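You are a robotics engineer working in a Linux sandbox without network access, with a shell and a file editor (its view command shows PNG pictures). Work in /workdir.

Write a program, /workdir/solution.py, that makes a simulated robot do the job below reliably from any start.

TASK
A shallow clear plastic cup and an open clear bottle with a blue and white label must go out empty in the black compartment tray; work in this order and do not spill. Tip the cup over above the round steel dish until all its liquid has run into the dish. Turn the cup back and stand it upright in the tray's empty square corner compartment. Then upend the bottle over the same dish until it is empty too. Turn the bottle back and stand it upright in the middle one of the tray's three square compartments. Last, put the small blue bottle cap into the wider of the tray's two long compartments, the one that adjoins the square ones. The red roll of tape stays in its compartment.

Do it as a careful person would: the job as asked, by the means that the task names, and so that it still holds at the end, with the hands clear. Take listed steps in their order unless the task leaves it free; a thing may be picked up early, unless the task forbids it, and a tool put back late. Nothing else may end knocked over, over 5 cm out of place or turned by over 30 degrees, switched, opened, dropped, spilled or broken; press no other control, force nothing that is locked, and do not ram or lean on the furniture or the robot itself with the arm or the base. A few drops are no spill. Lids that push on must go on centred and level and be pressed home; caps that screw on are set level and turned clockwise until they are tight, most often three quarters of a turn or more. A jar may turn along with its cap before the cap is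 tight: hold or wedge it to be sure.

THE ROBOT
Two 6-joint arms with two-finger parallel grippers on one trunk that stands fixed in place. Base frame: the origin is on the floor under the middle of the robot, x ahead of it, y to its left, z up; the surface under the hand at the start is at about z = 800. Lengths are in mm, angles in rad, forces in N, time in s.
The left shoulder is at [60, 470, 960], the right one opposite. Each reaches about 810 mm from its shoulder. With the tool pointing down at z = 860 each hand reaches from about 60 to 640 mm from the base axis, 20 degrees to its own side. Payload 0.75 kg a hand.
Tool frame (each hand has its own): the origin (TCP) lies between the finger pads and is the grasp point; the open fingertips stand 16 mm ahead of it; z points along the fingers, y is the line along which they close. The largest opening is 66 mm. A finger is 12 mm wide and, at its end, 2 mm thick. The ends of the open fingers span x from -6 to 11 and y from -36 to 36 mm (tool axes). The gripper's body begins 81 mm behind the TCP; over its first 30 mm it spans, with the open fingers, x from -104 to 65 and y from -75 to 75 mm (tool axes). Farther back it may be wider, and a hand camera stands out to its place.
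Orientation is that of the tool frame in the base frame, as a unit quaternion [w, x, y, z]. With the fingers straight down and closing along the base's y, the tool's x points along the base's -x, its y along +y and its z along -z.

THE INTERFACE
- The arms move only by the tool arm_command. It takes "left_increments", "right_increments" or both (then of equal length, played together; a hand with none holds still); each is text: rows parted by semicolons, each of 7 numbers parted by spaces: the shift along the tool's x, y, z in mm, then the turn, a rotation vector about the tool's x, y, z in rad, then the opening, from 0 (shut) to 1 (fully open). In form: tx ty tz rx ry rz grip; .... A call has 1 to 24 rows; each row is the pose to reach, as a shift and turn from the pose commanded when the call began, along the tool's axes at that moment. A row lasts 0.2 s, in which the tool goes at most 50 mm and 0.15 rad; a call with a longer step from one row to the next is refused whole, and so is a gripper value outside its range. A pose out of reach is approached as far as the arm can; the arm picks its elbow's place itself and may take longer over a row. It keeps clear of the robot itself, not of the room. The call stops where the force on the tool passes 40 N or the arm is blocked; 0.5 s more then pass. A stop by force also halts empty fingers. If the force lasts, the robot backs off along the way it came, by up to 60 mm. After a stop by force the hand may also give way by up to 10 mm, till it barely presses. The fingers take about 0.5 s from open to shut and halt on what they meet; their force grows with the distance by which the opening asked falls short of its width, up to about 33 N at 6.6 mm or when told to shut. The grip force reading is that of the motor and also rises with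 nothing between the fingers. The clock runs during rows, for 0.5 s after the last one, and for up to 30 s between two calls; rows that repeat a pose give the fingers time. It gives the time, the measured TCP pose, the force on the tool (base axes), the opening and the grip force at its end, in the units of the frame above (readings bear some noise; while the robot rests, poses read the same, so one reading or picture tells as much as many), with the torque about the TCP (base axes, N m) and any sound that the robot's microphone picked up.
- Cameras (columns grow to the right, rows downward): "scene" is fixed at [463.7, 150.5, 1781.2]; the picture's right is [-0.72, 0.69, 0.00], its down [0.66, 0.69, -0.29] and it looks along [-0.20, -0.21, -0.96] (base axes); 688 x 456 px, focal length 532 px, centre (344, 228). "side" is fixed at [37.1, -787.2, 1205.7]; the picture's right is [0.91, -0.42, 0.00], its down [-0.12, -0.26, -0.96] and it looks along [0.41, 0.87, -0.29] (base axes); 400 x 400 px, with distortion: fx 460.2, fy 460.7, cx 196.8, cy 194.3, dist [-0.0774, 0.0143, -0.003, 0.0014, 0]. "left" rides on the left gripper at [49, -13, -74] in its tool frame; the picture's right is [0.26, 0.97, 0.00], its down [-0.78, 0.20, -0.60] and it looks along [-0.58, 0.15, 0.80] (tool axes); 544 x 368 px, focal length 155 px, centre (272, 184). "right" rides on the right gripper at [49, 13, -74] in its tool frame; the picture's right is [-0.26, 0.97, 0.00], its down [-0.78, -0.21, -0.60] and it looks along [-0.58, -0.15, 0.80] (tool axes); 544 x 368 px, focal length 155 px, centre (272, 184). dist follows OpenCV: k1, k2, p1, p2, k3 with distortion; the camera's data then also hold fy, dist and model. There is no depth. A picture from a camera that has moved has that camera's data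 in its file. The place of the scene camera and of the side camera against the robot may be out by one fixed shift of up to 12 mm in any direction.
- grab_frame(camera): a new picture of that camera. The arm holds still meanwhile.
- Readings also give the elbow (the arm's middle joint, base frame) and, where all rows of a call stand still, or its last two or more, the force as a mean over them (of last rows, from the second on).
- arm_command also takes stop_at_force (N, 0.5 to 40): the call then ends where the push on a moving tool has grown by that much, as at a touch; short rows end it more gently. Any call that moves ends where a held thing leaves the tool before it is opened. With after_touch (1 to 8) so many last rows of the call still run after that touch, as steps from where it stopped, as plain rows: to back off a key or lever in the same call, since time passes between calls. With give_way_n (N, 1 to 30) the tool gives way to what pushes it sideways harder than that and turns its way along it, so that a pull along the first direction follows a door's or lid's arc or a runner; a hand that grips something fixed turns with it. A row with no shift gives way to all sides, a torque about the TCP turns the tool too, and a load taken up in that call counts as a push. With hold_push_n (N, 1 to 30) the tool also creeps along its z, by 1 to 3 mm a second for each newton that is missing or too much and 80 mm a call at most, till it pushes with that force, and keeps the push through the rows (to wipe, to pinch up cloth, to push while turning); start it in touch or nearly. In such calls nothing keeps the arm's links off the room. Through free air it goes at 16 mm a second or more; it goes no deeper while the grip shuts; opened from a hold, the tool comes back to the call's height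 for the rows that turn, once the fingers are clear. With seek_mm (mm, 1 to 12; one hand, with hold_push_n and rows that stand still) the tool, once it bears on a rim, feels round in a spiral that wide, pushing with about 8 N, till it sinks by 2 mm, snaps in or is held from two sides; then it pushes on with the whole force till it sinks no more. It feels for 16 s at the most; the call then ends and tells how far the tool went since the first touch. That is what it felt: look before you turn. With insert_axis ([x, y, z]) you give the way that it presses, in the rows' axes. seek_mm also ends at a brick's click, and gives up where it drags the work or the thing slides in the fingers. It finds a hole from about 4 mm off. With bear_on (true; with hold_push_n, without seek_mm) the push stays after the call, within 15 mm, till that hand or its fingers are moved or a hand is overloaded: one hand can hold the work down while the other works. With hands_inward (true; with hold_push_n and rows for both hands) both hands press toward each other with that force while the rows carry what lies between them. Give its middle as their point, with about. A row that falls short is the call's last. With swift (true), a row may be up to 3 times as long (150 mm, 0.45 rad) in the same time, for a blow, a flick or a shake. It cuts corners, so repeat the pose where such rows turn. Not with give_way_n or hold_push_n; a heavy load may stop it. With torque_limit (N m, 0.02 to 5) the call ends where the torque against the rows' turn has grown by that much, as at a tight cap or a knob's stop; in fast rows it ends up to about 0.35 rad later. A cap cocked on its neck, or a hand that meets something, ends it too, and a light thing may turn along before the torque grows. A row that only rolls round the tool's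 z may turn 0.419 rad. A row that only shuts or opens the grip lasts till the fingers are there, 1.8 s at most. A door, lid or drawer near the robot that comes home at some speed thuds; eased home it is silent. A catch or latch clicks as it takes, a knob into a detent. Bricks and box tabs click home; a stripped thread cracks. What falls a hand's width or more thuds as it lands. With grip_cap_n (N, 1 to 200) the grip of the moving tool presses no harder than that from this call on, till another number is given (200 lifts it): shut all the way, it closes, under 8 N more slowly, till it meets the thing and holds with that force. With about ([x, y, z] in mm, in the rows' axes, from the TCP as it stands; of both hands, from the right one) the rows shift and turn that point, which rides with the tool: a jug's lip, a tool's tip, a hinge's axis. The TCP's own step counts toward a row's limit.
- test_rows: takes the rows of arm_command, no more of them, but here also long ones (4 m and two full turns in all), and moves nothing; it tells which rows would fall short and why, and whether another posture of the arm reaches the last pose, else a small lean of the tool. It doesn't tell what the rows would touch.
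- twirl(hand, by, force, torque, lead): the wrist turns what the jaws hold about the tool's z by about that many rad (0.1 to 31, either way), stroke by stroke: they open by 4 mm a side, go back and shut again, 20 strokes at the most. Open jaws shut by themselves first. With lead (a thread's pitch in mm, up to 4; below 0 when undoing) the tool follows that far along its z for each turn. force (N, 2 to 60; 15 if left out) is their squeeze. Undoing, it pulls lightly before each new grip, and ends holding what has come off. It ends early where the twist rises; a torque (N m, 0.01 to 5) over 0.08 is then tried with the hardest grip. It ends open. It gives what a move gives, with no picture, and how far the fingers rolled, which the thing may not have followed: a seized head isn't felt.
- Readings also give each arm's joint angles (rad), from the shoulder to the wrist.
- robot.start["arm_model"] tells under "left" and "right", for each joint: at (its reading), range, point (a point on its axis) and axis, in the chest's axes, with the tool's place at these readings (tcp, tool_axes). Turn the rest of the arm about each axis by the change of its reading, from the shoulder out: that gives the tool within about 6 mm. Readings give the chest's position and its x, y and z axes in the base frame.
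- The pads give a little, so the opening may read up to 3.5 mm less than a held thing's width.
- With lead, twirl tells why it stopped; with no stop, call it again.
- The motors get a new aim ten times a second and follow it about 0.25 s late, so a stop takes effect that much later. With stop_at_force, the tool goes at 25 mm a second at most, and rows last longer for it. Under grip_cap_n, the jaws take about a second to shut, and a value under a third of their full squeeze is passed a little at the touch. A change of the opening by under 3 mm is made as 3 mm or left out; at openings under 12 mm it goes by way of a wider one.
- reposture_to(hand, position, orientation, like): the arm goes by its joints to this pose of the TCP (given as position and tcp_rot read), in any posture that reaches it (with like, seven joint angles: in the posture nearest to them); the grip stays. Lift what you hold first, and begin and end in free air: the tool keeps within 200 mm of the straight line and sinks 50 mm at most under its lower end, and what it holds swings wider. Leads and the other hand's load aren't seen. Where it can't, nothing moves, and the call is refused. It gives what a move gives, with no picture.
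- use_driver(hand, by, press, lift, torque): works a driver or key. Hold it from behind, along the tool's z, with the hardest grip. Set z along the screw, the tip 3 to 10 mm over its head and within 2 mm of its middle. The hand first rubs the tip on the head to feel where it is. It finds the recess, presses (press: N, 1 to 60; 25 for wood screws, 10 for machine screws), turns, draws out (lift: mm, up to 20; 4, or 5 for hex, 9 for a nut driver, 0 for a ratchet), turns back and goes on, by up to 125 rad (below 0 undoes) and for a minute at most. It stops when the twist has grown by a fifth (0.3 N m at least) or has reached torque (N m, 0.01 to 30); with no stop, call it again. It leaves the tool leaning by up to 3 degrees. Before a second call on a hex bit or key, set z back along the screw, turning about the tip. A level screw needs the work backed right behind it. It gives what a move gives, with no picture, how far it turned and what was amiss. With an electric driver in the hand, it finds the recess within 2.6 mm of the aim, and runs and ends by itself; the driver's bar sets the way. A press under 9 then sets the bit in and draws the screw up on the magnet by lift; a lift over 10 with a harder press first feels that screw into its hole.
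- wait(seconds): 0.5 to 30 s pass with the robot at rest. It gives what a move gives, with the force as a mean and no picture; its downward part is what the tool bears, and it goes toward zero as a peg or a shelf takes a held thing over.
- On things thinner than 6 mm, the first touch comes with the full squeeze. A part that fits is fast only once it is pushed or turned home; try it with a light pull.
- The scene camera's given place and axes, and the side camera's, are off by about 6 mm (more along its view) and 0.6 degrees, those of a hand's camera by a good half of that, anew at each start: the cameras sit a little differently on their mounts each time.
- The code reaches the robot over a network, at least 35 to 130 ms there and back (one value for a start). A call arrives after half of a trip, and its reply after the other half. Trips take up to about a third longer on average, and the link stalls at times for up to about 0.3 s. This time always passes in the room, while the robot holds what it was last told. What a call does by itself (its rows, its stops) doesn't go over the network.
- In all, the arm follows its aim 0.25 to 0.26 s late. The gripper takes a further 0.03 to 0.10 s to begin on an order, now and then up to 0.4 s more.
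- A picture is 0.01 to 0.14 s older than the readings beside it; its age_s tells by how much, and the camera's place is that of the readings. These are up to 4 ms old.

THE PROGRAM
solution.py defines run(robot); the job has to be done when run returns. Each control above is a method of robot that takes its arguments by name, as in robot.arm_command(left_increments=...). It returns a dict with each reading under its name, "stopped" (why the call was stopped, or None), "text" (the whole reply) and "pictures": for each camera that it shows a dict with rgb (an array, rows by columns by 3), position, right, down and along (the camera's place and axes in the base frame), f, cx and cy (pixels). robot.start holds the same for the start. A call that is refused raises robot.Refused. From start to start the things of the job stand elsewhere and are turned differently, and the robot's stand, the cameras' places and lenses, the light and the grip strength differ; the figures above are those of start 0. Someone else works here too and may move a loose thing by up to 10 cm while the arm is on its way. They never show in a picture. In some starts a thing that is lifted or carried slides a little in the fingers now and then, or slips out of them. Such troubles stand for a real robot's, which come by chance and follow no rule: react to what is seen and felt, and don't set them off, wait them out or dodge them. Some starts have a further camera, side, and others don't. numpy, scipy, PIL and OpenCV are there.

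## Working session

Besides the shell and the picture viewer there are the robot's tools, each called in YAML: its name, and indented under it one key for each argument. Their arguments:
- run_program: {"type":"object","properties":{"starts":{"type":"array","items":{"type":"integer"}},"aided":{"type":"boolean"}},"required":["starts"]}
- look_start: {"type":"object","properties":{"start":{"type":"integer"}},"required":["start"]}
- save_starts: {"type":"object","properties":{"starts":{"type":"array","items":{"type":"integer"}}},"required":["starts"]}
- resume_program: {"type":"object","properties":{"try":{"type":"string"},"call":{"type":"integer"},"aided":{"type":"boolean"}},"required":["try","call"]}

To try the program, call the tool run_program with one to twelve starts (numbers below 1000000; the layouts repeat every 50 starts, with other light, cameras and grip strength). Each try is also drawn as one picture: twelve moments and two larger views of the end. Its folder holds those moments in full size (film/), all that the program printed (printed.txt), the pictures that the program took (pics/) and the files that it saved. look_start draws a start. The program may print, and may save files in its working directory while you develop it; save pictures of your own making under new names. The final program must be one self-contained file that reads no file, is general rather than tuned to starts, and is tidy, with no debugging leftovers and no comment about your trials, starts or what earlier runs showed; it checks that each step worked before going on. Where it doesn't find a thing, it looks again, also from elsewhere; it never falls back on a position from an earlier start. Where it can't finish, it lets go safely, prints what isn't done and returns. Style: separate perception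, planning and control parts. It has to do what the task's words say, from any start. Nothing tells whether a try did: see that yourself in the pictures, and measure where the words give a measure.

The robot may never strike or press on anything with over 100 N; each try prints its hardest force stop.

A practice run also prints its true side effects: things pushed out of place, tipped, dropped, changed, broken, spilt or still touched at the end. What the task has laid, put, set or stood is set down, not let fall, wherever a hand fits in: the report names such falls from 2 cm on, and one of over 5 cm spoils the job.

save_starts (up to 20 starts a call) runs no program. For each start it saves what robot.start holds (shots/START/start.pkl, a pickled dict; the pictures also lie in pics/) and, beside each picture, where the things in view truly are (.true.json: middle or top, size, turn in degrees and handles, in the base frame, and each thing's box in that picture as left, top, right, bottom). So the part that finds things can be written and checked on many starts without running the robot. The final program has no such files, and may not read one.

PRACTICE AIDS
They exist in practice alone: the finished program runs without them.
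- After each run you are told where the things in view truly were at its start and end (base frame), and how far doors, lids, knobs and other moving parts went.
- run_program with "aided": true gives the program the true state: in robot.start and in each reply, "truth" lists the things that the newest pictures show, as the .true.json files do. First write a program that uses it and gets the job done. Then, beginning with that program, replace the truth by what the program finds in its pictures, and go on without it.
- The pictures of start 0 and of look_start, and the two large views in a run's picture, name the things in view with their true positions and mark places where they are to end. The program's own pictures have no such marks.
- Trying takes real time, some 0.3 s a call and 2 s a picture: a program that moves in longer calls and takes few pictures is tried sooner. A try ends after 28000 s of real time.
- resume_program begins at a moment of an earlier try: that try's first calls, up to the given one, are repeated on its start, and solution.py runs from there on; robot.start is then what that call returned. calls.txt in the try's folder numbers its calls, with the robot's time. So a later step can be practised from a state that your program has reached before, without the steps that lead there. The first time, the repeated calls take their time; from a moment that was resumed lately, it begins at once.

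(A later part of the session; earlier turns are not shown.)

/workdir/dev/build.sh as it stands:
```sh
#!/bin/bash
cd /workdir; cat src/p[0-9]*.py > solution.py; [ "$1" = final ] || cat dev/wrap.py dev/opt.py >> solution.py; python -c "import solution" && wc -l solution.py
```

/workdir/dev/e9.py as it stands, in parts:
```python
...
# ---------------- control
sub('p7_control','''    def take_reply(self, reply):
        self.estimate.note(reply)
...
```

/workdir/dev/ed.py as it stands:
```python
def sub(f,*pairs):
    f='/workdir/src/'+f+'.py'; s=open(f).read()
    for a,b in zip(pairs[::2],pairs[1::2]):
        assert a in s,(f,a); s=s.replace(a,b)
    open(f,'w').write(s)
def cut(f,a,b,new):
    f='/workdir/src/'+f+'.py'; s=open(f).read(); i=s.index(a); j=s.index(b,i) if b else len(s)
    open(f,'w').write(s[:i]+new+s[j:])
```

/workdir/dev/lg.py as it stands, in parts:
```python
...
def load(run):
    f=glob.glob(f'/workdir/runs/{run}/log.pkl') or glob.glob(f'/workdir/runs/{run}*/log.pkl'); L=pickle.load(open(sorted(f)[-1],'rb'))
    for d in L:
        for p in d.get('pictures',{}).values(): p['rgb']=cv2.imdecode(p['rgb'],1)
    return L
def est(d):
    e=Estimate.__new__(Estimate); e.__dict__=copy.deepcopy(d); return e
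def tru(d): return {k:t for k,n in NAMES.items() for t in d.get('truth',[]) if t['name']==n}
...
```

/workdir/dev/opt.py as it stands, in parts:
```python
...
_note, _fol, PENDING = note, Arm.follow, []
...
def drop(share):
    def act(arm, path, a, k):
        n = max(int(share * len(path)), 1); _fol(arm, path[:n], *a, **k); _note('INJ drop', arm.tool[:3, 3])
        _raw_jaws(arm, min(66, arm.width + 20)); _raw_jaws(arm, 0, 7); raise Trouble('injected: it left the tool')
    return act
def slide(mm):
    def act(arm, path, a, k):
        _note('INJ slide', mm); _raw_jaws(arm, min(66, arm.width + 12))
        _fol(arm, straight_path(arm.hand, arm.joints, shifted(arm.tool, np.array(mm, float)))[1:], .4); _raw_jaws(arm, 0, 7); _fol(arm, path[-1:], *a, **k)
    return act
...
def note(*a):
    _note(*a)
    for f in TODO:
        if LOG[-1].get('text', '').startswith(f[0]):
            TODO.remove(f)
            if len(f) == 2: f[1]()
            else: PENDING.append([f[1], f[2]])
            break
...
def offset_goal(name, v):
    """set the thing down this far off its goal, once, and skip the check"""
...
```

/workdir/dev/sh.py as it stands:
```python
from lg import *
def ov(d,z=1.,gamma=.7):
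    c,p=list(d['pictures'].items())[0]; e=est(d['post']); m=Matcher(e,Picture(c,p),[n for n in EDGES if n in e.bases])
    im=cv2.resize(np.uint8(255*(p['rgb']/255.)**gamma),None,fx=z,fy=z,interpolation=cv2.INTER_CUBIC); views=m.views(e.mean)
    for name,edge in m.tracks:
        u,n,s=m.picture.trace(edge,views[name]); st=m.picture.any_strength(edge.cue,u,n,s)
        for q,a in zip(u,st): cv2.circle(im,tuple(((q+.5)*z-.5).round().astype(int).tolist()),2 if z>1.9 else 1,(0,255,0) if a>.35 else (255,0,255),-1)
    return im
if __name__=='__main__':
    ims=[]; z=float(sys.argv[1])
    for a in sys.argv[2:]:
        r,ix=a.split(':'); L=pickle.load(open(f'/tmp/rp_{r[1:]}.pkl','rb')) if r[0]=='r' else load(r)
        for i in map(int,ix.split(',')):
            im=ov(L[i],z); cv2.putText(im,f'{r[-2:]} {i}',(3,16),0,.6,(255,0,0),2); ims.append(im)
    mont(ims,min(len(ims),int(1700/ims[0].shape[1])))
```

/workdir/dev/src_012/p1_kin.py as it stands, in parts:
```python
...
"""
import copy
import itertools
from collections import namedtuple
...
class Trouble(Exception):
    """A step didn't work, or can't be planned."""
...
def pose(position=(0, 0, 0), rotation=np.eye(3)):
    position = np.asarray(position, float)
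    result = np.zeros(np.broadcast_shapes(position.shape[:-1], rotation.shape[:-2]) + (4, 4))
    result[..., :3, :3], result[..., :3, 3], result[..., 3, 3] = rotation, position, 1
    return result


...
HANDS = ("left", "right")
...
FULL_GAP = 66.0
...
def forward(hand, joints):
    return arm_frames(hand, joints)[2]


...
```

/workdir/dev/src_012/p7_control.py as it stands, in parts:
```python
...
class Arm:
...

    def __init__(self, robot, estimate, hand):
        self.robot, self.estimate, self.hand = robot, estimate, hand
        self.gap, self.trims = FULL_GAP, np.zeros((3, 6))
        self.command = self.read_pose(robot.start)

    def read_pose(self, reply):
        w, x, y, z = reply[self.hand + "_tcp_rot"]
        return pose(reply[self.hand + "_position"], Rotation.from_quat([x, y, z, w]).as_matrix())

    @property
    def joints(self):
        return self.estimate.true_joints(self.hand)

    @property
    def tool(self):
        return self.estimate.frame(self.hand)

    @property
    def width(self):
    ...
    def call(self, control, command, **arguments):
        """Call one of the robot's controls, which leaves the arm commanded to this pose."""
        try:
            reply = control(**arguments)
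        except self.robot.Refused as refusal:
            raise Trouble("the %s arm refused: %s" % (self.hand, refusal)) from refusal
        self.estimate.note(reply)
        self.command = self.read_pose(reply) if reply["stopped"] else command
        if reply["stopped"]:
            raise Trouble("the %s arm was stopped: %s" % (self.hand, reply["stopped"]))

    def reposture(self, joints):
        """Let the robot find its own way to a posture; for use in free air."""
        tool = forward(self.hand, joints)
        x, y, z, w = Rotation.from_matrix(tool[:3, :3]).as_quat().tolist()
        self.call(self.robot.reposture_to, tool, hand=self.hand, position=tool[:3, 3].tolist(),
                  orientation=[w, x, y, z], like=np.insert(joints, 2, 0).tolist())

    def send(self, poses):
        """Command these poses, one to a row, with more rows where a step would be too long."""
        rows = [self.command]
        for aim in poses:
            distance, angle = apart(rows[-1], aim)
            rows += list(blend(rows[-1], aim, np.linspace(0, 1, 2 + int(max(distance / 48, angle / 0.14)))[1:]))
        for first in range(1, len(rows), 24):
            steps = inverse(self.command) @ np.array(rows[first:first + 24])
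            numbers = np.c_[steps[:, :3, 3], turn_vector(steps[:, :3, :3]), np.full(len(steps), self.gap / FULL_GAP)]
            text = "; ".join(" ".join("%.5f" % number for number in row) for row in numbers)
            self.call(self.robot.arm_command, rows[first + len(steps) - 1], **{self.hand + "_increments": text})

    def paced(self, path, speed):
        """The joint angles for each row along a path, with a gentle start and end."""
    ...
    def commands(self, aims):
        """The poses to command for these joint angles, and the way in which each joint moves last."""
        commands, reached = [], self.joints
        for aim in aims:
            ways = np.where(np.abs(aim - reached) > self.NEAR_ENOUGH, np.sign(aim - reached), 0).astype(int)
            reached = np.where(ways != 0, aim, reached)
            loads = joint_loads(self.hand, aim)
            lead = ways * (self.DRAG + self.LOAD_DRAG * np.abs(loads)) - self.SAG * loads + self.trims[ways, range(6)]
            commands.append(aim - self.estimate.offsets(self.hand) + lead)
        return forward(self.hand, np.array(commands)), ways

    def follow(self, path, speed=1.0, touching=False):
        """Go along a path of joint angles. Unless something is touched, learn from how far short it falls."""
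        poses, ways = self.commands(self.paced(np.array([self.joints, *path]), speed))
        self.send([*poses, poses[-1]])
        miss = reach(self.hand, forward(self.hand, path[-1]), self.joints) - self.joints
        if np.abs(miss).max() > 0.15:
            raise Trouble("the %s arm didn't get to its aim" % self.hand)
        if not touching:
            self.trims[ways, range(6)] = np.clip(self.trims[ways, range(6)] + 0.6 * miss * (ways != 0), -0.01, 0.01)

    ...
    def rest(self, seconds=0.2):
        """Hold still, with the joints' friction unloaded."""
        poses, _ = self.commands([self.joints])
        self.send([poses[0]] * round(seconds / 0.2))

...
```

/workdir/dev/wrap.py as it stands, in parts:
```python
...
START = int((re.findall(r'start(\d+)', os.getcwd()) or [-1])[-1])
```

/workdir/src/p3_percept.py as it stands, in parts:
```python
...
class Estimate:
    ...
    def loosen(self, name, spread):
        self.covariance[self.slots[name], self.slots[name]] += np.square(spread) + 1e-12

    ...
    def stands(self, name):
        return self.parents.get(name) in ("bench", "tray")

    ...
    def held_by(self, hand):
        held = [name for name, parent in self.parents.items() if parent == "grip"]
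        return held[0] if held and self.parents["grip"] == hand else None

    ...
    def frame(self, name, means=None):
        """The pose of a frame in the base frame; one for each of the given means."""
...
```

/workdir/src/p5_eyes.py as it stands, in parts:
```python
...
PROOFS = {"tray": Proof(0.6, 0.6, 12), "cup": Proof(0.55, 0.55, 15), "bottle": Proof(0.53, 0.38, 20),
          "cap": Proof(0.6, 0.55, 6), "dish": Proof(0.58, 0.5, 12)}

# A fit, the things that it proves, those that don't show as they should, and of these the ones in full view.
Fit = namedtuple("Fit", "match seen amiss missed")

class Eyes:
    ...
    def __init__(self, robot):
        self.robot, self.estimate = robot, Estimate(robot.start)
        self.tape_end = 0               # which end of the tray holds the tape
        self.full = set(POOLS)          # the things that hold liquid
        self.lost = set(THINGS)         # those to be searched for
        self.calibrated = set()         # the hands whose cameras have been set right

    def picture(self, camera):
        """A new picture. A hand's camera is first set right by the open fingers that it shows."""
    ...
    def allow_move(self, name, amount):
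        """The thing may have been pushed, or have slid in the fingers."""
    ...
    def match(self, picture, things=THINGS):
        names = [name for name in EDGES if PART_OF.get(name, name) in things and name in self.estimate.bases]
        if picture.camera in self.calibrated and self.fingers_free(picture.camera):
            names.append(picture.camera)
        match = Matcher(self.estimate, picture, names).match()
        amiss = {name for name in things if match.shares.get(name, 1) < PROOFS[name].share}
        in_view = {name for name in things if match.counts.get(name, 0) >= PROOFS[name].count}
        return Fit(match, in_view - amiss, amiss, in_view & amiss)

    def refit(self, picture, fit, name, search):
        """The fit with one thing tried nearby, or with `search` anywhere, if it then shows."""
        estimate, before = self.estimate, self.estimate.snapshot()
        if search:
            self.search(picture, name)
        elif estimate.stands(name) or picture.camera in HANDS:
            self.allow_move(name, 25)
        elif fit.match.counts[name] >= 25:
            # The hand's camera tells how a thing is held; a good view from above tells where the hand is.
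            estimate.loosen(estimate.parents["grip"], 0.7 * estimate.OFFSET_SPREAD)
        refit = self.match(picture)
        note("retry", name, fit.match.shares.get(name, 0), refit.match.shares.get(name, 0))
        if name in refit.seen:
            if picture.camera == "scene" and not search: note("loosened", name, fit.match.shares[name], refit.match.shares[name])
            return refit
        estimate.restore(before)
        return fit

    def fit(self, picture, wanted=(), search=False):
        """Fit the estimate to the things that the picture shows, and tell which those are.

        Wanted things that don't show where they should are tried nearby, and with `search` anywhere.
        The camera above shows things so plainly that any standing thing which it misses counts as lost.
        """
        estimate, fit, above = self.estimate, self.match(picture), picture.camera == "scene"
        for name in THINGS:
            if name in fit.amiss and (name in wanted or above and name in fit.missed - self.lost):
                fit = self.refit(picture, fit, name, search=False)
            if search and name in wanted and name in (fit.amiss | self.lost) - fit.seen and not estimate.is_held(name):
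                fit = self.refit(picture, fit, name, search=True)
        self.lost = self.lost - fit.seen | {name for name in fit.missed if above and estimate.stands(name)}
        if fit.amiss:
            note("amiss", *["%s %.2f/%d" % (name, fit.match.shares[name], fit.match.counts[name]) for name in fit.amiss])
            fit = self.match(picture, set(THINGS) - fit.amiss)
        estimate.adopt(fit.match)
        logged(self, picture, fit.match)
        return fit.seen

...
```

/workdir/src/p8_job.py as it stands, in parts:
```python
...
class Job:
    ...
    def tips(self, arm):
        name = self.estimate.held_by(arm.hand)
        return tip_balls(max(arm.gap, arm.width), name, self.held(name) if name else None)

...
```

View /workdir/dev/m1.png

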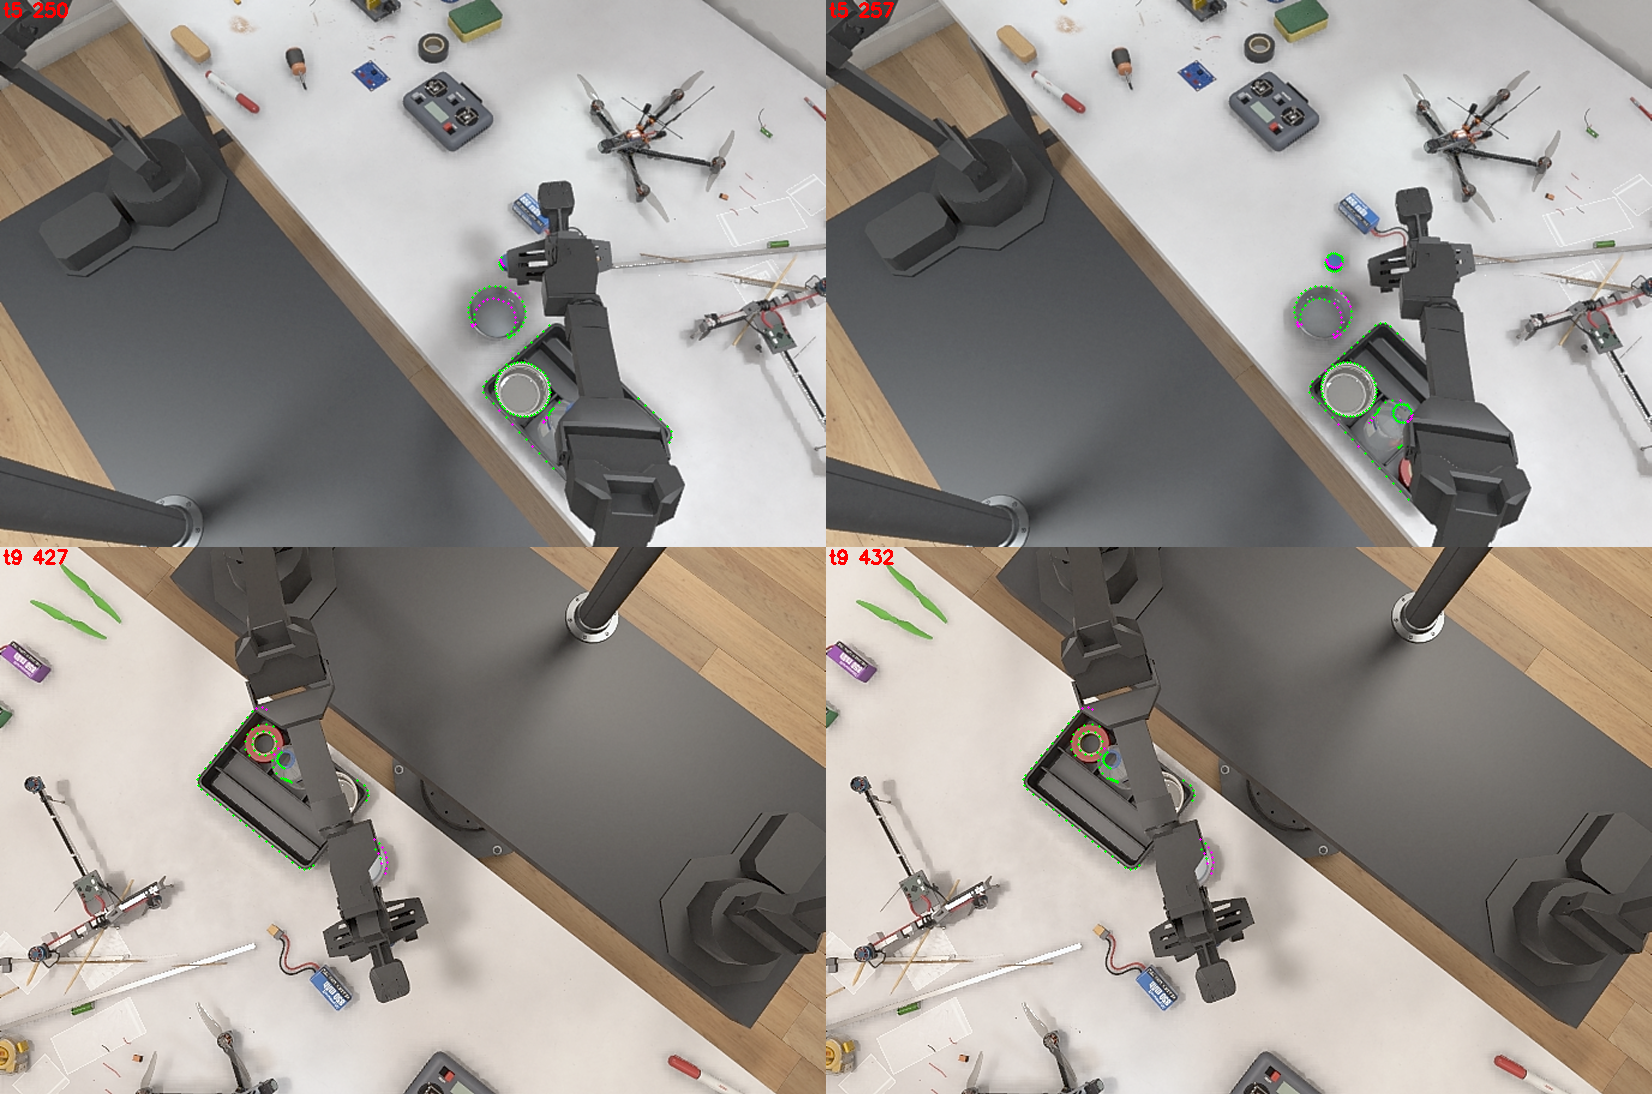

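```bash
cd /workdir/dev; cat bm.py rp.py ed.py off.py; export OMP_NUM_THREADS=1 OPENBLAS_NUM_THREADS=1; cat > ms2.py <<'E'
from lg import *
import re
rows=[]
for f in sorted(glob.glob('/workdir/runs/01[1-9]*/log.pkl')):
    L=pickle.load(open(f,'rb')); last=None
    for i,d in enumerate(L):
        if d['call']=='grab_frame': last=d
        if d['call']=='note' and d['text'].startswith('amiss') and 'scene' in last['pictures'] and 'post' in last:
            e=est(last['post']); T=tru(last)
            for n,s,c in re.findall(r'(\w+) ([\d.]+)/(\d+)',d['text']):
                if not e.stands(n): continue
                err=np.linalg.norm((e.frame(n)[:2,3]-T[n]['centre'][:2])) if n in T else -1
                rows.append((n,round(err),float(s),int(c),f.split('/')[-2],i))
for r in sorted(rows):
    if r[3]>=PROOFS[r[0]].count: print(r[0],r[1],r[2],r[3],r[4][1:3]+'_'+r[4][9:],end=' | ')
E
python ms2.py
```

```text
"""replay benchmark: errors of the last look before each grip and release"""
from rp import *
from multiprocessing import Pool
import off
def one(run):
    L=load(run); 
    def hook(i,eyes,p,d): pass
    # injected shifts
    L=replay(run,L); T={}; rows=[]; lastd=None; notes=[]; gone=[]; held=None
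    for i,d in enumerate(L):
        T.update(tru(d))
        if 'seen' in d:
            e=est(d['post']); c=list(d['pictures'])[0]; m=d['match']
            notes+=[f'{i}{c[0]}:{n}' for n in d['notes'] if n.startswith('loos')]
            if c=='scene': gone+=[f'{i}:{n}' for n in d['notes'] if n.startswith('amiss')]
            tr=pose([*T['tray']['centre'][:2],800],about(Z,np.radians(T['tray']['yaw']+90))) if 'tray' in T else None
            held=e.held_by('left') or e.held_by('right')
            if held and held in T and tr is not None:
                mid=np.array([[0,0,T[held]['size'][2]/2]])
                err=apply(e.relative(held,'tray'),mid)[0]-apply(inverse(tr),np.array([T[held]['centre']]))[0]
                lastd=(held,i,err,np.degrees(tilt(e.frame(held)))-T[held]['tilt'],m['shares'].get(held,0))
            if not held and lastd: rows.append(lastd); lastd=None
    return run,rows,notes,gone
if __name__=='__main__':
    runs=[r.split('/')[-2] for a in sys.argv[2:] for r in sorted(glob.glob(f'/workdir/runs/{a}*/log.pkl'))]
    R=Pool(2).map(one,runs,1); pickle.dump(R,open(f'/tmp/bm_{sys.argv[1]}.pkl','wb'))
    for k in ('cup','bottle','cap'):
        rows=[(run,*r) for run,rs,_,_ in R for r in rs if r[0]==k]; E=np.array([r[3] for r in rows]); t=np.array([r[4] for r in rows])
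        print(k,len(rows),'mean',E.mean(0).round(1),'sd',E.std(0).round(1),'tilt rms %.1f'%np.sqrt((t**2).mean()),'worst',*['%s@%d%s'%(r[0][1:3]+'_'+r[0][9:],r[2],r[3].round().astype(int)) for r in sorted(rows,key=lambda r:-np.linalg.norm(r[3]))[:4]])
    print('loosened',[(run[1:3]+'_'+run[9:],n) for run,_,n,_ in R if n])
"""replay a run's pictures through the present perception"""
from lg import *
import builtins
NOTES=[]
def replay(run,L=None,upto=9999,hook=None):
    import off
    L=L or load(run)
    class R: start=L[0]; cur=None; grab_frame=lambda s,camera: s.cur
    r=R(); eyes=Eyes(r); e=eyes.estimate; first=True
    off.note=lambda *a: NOTES.append(' '.join(str(np.round(x,2)) if isinstance(x,(float,np.ndarray)) else str(x) for x in a))
    off.logged=lambda s,p,m: r.cur.update(post=copy.deepcopy(s.estimate.__dict__),match=dict(m._asdict(),mean=0,covariance=0))
    for i,d in enumerate(L[:upto]):
        if 'left_position' in d: e.note(d)
        if d['call']=='note' and d['text'].startswith('INJ shift'):
            w=d['text'].split(); e.bases[w[2]]=shifted(e.bases[w[2]],[float(w[3]),float(w[4]),0])
        if d['call']!='grab_frame' or 'side' in d['pictures']: continue
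        c=list(d['pictures'])[0]; r.cur=d; old=d['est']
        for n in ('cup','bottle','cap'):
            po,pn=old['parents'].get(n),e.parents.get(n)
            if po=='grip' and pn!='grip': eyes.take(n,old['parents']['grip'],old['bases']['grip']@old['bases'][n]); eyes.full.discard(n)
            if pn=='grip' and po!='grip':
                f=old['bases'][n]; eyes.put(n,e.relative('tray','bench')@f if po=='tray' else f,3); eyes.allow_move('tray',12)
        if 'post' not in d:
            if c!='scene' and e.gaps[c]>60 and i<8: eyes.picture(c)
            continue
        NOTES.clear(); held=e.held_by('left') or e.held_by('right')
        p=eyes.picture(c)
        if hook: hook(i,eyes,p,d)
        d['seen']=eyes.fit(p,THINGS if c=='scene' and (first or not held) else [held] if held else [],search=c=='scene' and not held); first=first and c!='scene'
        d['notes']=list(NOTES)
    return L
def brief(L,a=0,b=9999):
    for i,d in enumerate(L):
        if 'seen' not in d or not a<=i<=b: continue
        e=est(d['post']); T=tru(d); m=d['match']; c=list(d['pictures'])[0]; s=''
        err={k:apply(e.frame(k),np.array([[0,0,T[k]['size'][2]/2]]))[0]-T[k]['centre'] for k in THINGS if k in T and k in e.bases and k!='tray'}
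        if 'tray' in T: err['tray']=e.frame('tray')[:3,3]+[0,0,17]-T['tray']['centre']
        for k in THINGS:
            if k in m['shares']:
                s+=f" {k[:3]}{'*' if e.parents[k]=='grip' else ''} {m['shares'][k]:.2f}/{m['counts'][k]}"
                if k in err and (k=='tray' or e.parents[k]!='bench' or c=='scene'): s+=','.join('%d'%round(v) for v in err[k]).join('[]')
                if k in T and e.parents[k]!='bench': s+='t%.0f/%d'%(np.degrees(tilt(e.frame(k))),T[k]['tilt'])
        print(i,c[0],s,' '.join(x for x in d['notes'] if not x.startswith('search')))
if __name__=='__main__':
    L=replay(sys.argv[1]); pickle.dump(L,open('/tmp/rp_%s.pkl'%sys.argv[1],'wb')); brief(L,*map(int,sys.argv[2:]))
def sub(f,*pairs):
    f='/workdir/src/'+f+'.py'; s=open(f).read()
    for a,b in zip(pairs[::2],pairs[1::2]):
        assert a in s,(f,a); s=s.replace(a,b)
    open(f,'w').write(s)
def cut(f,a,b,new):
    f='/workdir/src/'+f+'.py'; s=open(f).read(); i=s.index(a); j=s.index(b,i) if b else len(s)
    open(f,'w').write(s[:i]+new+s[j:])
import pickle, sys, glob, time
exec(''.join(open(f).read() for f in sorted(glob.glob('/workdir/src/p[0-9]*.py'))))
note=snap=logged=lambda *a:None
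np.set_printoptions(precision=2,suppress=True,linewidth=200)
NAMES={'tray':'parts tray','dish':'steel dish','cap':'lid','cup':'clear scrap cup','bottle':'alcohol bottle'}
def true_xy(tr): return {k:np.array(t['centre'][:2]) for k,n in NAMES.items() for t in tr if t['name']==n}
def mont(ims,n,f='/workdir/dev/m1.png'):
    ims=list(ims); H=max(i.shape[0] for i in ims); W=max(i.shape[1] for i in ims)
    ims=[cv2.copyMakeBorder(i,0,H-i.shape[0],0,W-i.shape[1],0) for i in ims]
    while len(ims)%n: ims.append(ims[0]*0)
    cv2.imwrite(f,np.vstack([np.hstack(ims[j:j+n]) for j in range(0,len(ims),n)])[...,::-1])
def draw(m,rgb,z=2,mask=False):
    im=rgb.copy()
    if mask: im[m.hidden]=im[m.hidden]//2+np.uint8([60,0,0])
    im=cv2.resize(im,None,fx=z,fy=z,interpolation=cv2.INTER_CUBIC); views=m.views(m.estimate.mean)
    for name,edge in m.tracks:
        u,n,s=m.picture.trace(edge,views[name]); st=m.picture.strength(edge.cue,u,n,s)
        for p,a in zip(u,st): cv2.circle(im,tuple(((p+.5)*z-.5).round().astype(int).tolist()),1,(0,255,0) if a>.35 else (255,0,255),-1)
    return im
def truth_est(start,W,s=.35):
    e=Estimate(start); e.reset('bench',[0]*6)
    for k,p in W.items(): e.attach(k,'bench',pose([*p,0]),[s,s,0,0,0,.001*(k=='tray')])
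    e.attach('tape','tray',pose([-38,-74,4]),[.3,.3,0,0,0,0]); e.attach('cup pool','cup',pose(CUP_POOL[1]*Z),[0,0,3,0,0,0]); e.attach('bottle pool','bottle',pose(BOTTLE_POOL[1]*Z),[0,0,4,0,0,0])
    return e
def frames(run):
    L=pickle.load(open(f'/workdir/runs/{run}/log.pkl','rb')); last=None; out=[]
    for i,d in enumerate(L):
        if 'left_position' in d: last=d
        if d['call']=='grab_frame':
            for c,p in d['pictures'].items(): out.append((i,c,p,last))
    return L,out
def replay(run,stop=999,verbose=False,names=('tray','tape','dish','cap','cup','cup pool','bottle','bottle pool','front')):
    L,F=frames(run); e=truth_est(L[0],true_xy(L[0]['truth'])); out=[]
    for i,c,p,r in F:
        if c=='side' or i>stop: continue
        e.note(r); e.age_play(); pic=Picture(c,p); t=time.time()
        m=Matcher(e,pic,[*names]+([c] if c in HANDS and e.gaps[c]>15 else [])); res=m.match(); e.mean,e.covariance=res.mean,res.covariance
        if verbose: print(i,c,'%.1fs'%(time.time()-t),'%.0f'%res.score,' '.join(f'{k}:{res.shares[k]:.2f}/{res.counts[k]}' for k in sorted(res.shares)))
        out.append(dict(i=i,c=c,p=p,pic=pic,m=m,res=res,cam=e.frame(c+' camera'),fr={k:e.frame(k) for k in names},im=draw(m,p['rgb'],1.5,True),q=e.joints.get(c),gap=e.gaps.get(c)))
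    return e,out
bottle 49 0.22 73 14_7 | bottle 50 0.21 73 14_7 | bottle 75 0.0 69 14_0 | bottle 75 0.0 69 14_0 | cap 8 0.46 24 15_9 | cap 11 0.46 24 15_9 | cup 48 0.0 27 14_7 | cup 48 0.0 27 14_7 | cup 74 0.1 48 14_1 | cup 74 0.12 48 14_1 | cup 74 0.15 48 14_1 | cup 87 0.0 45 14_0 | cup 88 0.0 48 14_0 | dish 4 0.41 49 15_5 | dish 4 0.45 49 15_5 | dish 6 0.17 12 15_9 | dish 6 0.25 12 15_9 | dish 13 0.21 38 14_2 | dish 13 0.27 26 14_2 | dish 15 0.32 56 14_2 | dish 15 0.34 56 14_2 | dish 15 0.36 56 14_2 | dish 79 0.07 56 14_1 | dish 79 0.16 32 14_1 | dish 94 0.0 54 14_2 | dish 95 0.0 54 14_2 | dish 95 0.04 27 14_2 | tray -1 0.0 62 14_1 | tray -1 0.0 62 14_1 | tray -1 0.0 62 14_1 | 
```

```bash
cd /workdir/dev; export OMP_NUM_THREADS=1 OPENBLAS_NUM_THREADS=1; python - <<'E'
from ed import *
sub('p5_eyes','''# A fit, the things that it proves, those that don't show as they should, and of these the ones in full view.
''','''# A fit, the things that it proves, those that don't show as they should, and of these the ones that are plainly gone.
''',
'''        return Fit(match, in_view - amiss, amiss, in_view & amiss)''','''        gone = {name for name in amiss if match.counts[name] >= 20 and match.shares[name] < 0.3}
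        return Fit(match, in_view - amiss, amiss, gone)''',
'match seen amiss missed','match seen amiss gone','fit.missed','fit.gone',
'''The camera above shows things so plainly that any standing thing which it misses counts as lost.''','''A standing thing that is gone from the picture taken from above counts as lost.''')
cut('p7_control','    def __init__(self, robot, estimate, hand):','    @property\n    def joints','''    def __init__(self, robot, estimate, hand):
        self.robot, self.estimate, self.hand = robot, estimate, hand
        self.gap, self.trims = FULL_GAP, np.zeros((3, 6))
        # Rows count from the commanded pose, which no reading gives. While adrift, it is known only roughly.
        self.command, self.adrift = self.holding_pose(), True

''')
cut('p7_control','        self.estimate.note(reply)\n','    def send(','''        self.estimate.note(reply)
        self.command = command
        if reply["stopped"] or "out of reach" in reply["text"]:
            self.command, self.adrift = self.holding_pose(), True
            raise Trouble("the %s arm was stopped: %s" % (self.hand, reply["stopped"] or "out of reach"))

    def reposture(self, joints):
        """Let the robot find its own way through free air to a posture, which also fixes the commanded pose."""
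        command = self.commands([joints])[0][0]
        tool = forward(self.hand, command)
        x, y, z, w = Rotation.from_matrix(tool[:3, :3]).as_quat().tolist()
        self.call(self.robot.reposture_to, tool, hand=self.hand, position=tool[:3, 3].tolist(),
                  orientation=[w, x, y, z], like=np.insert(command, 2, 0).tolist())
        self.adrift = False

''')
sub('p7_control','''"""The poses to command for these joint angles, and''','''"""The angles to command for these true joint angles, and''',
'''        return forward(self.hand, np.array(commands)), ways
''','''        return np.array(commands), ways

    def holding_pose(self):
        """The commanded pose that holds the arm where it is."""
        return forward(self.hand, self.commands([self.joints])[0][0])
''',
'''        poses, ways = self.commands(self.paced(np.array([self.joints, *path]), speed))
        self.send([*poses, poses[-1]])''','''        commands, ways = self.commands(self.paced(np.array([self.joints, *path]), speed))
        self.send(forward(self.hand, np.r_[commands, commands[-1:]]))''',
'''        poses, _ = self.commands([self.joints])
        self.send([poses[0]] * round(seconds / 0.2))''','''        self.send([self.holding_pose()] * round(seconds / 0.2))''')
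sub('p8_job','''        name = self.estimate.held_by(arm.hand)
        axis = self''','''        if arm.adrift:
            with contextlib.suppress(Trouble):
                arm.reposture(arm.joints)
        name = self.estimate.held_by(arm.hand)
        axis = self''')
sub('p1_kin','import copy\n','import contextlib\nimport copy\n')
E
cat > hs.py <<'E'
from lg import *
import re
S={k:[] for k in('cup','bottle','cap')}
for f in sorted(glob.glob('/workdir/runs/01[1-9]*/log.pkl')):
    L=pickle.load(open(f,'rb')); phase=''
    for i,d in enumerate(L):
        if d['call']=='note' and d['text'].split()[0] in('gripped','pour','tilt','goal','release'): phase=d['text'].split()[0]
        if d['call']=='grab_frame' and 'post' in d:
            c=list(d['pictures'])[0]; e=est(d['post']); h=e.held_by(c)
            if h:
                s=d['match']['shares'].get(h); n=d['match']['counts'].get(h)
                if s is None:
                    m=[re.findall(h+r' ([\d.]+)/(\d+)',x['text']) for x in L[i+1:i+6] if x['call']=='note' and x['text'].startswith('amiss')]
                    s,n=(float(m[0][0][0]),int(m[0][0][1])) if m and m[0] else (-1,0)
                S[h].append((phase,s,n,f.split('/')[-2],i))
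for k,v in S.items():
    for ph in('gripped','pour','tilt','goal'):
        w=sorted((x[1],x[3][1:3]+'_'+x[3][9:],x[4]) for x in v if x[0]==ph)
        if w: print(k,ph,len(w),np.percentile([x[0] for x in w],[5,25,50]),' '.join('%.2f:%s@%d'%x for x in w[:7]))
E
python hs.py
```

```text
cup gripped 133 [0.83 0.91 0.93] 0.64:14_1@35 0.69:15_6@35 0.79:14_3@62 0.80:12_130@29 0.80:12_130@31 0.81:15_8@29 0.83:14_2@66
cup pour 39 [0.74 0.88 0.93] 0.67:14_0@78 0.67:14_3@73 0.75:12_124@41 0.76:15_2@48 0.78:13_10@47 0.85:12_133@45 0.85:11_22@43
cup tilt 77 [0.88 0.91 0.93] 0.77:14_0@82 0.83:14_1@81 0.85:13_10@52 0.87:13_17@49 0.89:13_132@48 0.89:11_20@47 0.89:15_5@50
cup goal 77 [0.77 0.85 0.91] 0.76:11_19@57 0.76:13_127@56 0.77:13_20@58 0.77:15_2@65 0.77:13_126@60 0.80:15_2@63 0.80:11_20@56
bottle gripped 105 [0.53 0.69 0.75] 0.27:15_8@178 0.45:14_4@105 0.48:11_16@104 0.50:11_23@114 0.51:14_3@175 0.52:11_19@100 0.53:14_4@137
bottle pour 29 [0.59 0.69 0.75] 0.52:12_126@130 0.59:14_3@183 0.60:14_7@184 0.62:12_129@116 0.62:11_16@112 0.63:12_128@120 0.66:12_125@119
bottle tilt 66 [0.45 0.61 0.69] 0.36:14_4@155 0.38:14_3@191 0.42:14_1@170 0.43:14_1@165 0.48:11_16@116 0.51:14_0@193 0.52:11_19@116
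bottle goal 66 [0.36 0.6  0.65] 0.23:14_3@206 0.33:14_4@172 0.34:14_3@199 0.34:14_4@164 0.43:14_1@176 0.43:14_1@182 0.53:11_16@128
cap gripped 138 [0.64 0.73 0.77] 0.54:15_9@190 0.56:15_9@324 0.58:15_9@275 0.58:15_9@279 0.62:15_9@318 0.64:15_9@320 0.64:15_9@469
cap goal 87 [0.62 0.73 0.76] 0.57:12_128@179 0.58:11_18@190 0.58:14_3@325 0.61:15_9@485 0.62:11_22@215 0.62:12_133@223 0.64:15_9@332
```

```bash
cd /workdir/dev; export OMP_NUM_THREADS=1 OPENBLAS_NUM_THREADS=1; python lg.py 014_start3 168 210 | grep -v ' F' | sed 's/tray [^]]*]//; s/cup [^]]*]//; s/cap [^]]*]//; s/dish [^]]*]//' | cut -c1-120; python sh.py 1 015_start8:172,178 014_start3:199,206 014_start4:164,172
```

```text
170 ## gripped bottle 51.2
171 left  bottle 0.60/62[-5 2 -2] 
173 left  bottle 0.66/61[-5 2 -2] 
175 left    bottle 0.51/61[-4 3 -2] 
176 scene    bottle 0.84/63[-4 2 -2]   
177 ## pour bottle 2.87 138.04
183 left  bottle 0.59/61[-4 0 0]  
184 ## amiss dish 0.46/26
185 ## tilt 138.77
188 left    bottle 0.52/61[-3 2 -1] 
191 left    
192 ## retry bottle 0.38 0.38
193 ## amiss bottle 0.38/61
194 scene    bottle 0.76/62[-1 3 -3]   
195 ## goal bottle [-38.5   0.    4. ]
199 left    
200 ## retry bottle 0.34 0.34
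201 ## amiss bottle 0.34/62
202 scene    bottle 0.85/62[-1 5 -4]   
206 left    
207 ## retry bottle 0.23 0.34
208 ## amiss bottle 0.23/61
209 scene    bottle 0.81/62[ 0 6 -5]   
```

View /workdir/dev/m1.png

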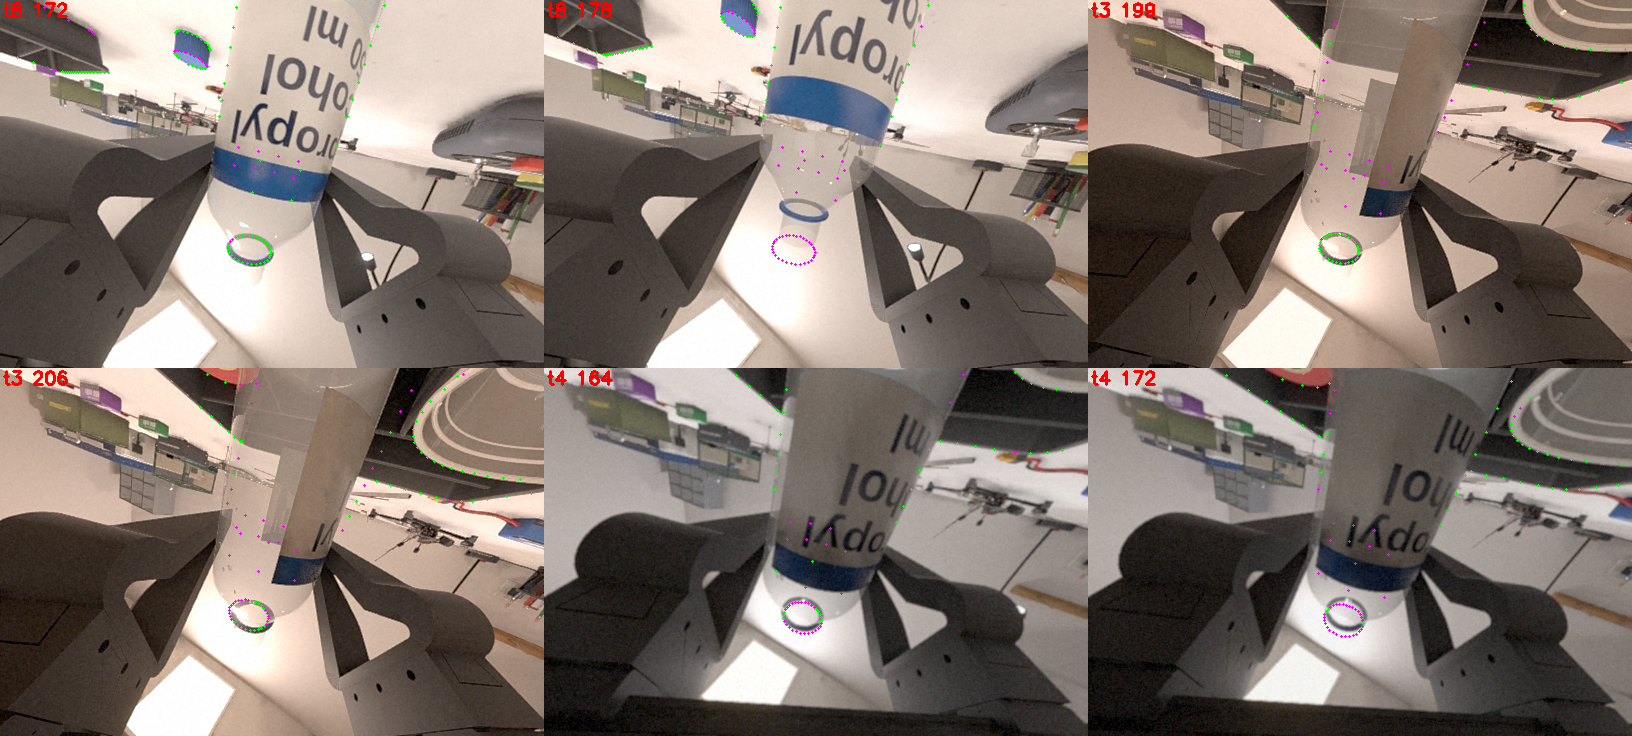

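```bash
cd /workdir/dev; export OMP_NUM_THREADS=1 OPENBLAS_NUM_THREADS=1; python - <<'E'
from ed import *
sub('p5_eyes','''        elif estimate.stands(name) or picture.camera in HANDS:
            self.allow_move(name, 25)
''','''        elif estimate.stands(name):
            self.allow_move(name, 25)
        elif picture.camera in HANDS:
            estimate.loosen("grip", [6, 1.5, 12 if name == "bottle" else 5, 0.075, 0.2, 0])
''')
E
python rp.py 015_start8 170 181 | cut -c1-200; python rp.py 014_start3 168 210 | grep -o '^[0-9]* . \|bot\* [^ ]*\|retry.*' | tr '\n' ' '
```

```text
172 l  tra 1.00/22 bot* 0.80/61[0,3,-1]t1/0 cap 1.00/24 
178 l  tra 1.00/21 bot* 0.68/60[3,-2,2]t3/0 cap 1.00/15 retry bottle 0.27 0.68
181 s  tra 0.98/62 cup 1.00/48[1,0,1]t4/3 bot* 0.97/67[1,1,-2]t2/0 cap 1.00/24[1,2,-1] dis 0.79/56[1,1,1] 
171 l  bot* 0.79/62[-5,1,-3]t1/0 173 l  bot* 0.75/61[-4,0,-2]t1/0 175 l  bot* 0.77/61[-3,2,-1]t7/7 176 s  bot* 0.83/63[-4,1,-1]t7/7 183 l  bot* 0.66/61[-4,1,-1]t137/138 188 l  bot* 0.80/61[-4,2,-1]t8/8 191 l  bot* 0.80/61[-2,2,-1]t1/2 194 s  bot* 0.74/62[-3,2,-2]t1/2 199 l  bot* 0.79/61[-3,2,-2]t3/2 202 s  bot* 0.80/64[-3,2,-2]t3/2 206 l  bot* 0.75/61[-3,2,-2]t5/5 209 s  bot* 0.81/67[-3,1,-2]t5/5 
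```

```bash
cd /workdir/dev; export OMP_NUM_THREADS=1 OPENBLAS_NUM_THREADS=1; cat >> inj.py <<'E'
def stop(arm, path, a, k):
    _note('INJ stop'); real = arm.robot.arm_command
    arm.robot.arm_command = lambda **kw: (delattr(arm.robot, 'arm_command'), real(stop_at_force=1.5, **kw))[1]
    _fol(arm, path, *a, **k)
E
cat > faults.py <<'E'
TODO = {
 5: [('goal cup', 1, offset_goal('cup', (3, -12))), ('goal cap', 1, offset_goal('cap', (40, 0)))],
 8: [('tilt', 20, drop(.9)), ('gripped bottle', 1, slide((0, 0, 22)))],
 3: [('gripped cup', 20, stop), ('pour bottle', 3, stop), ('gripped cap', 20, stop)],
 4: [('errand cup', 20, stop), ('goal cup', 1, stop), ('gripped bottle', 1, stop), ('goal bottle', 1, stop)],
}.get(START, [])
E
cat inj.py faults.py > opt.py; ./build.sh
```

```text
1925 solution.py
```

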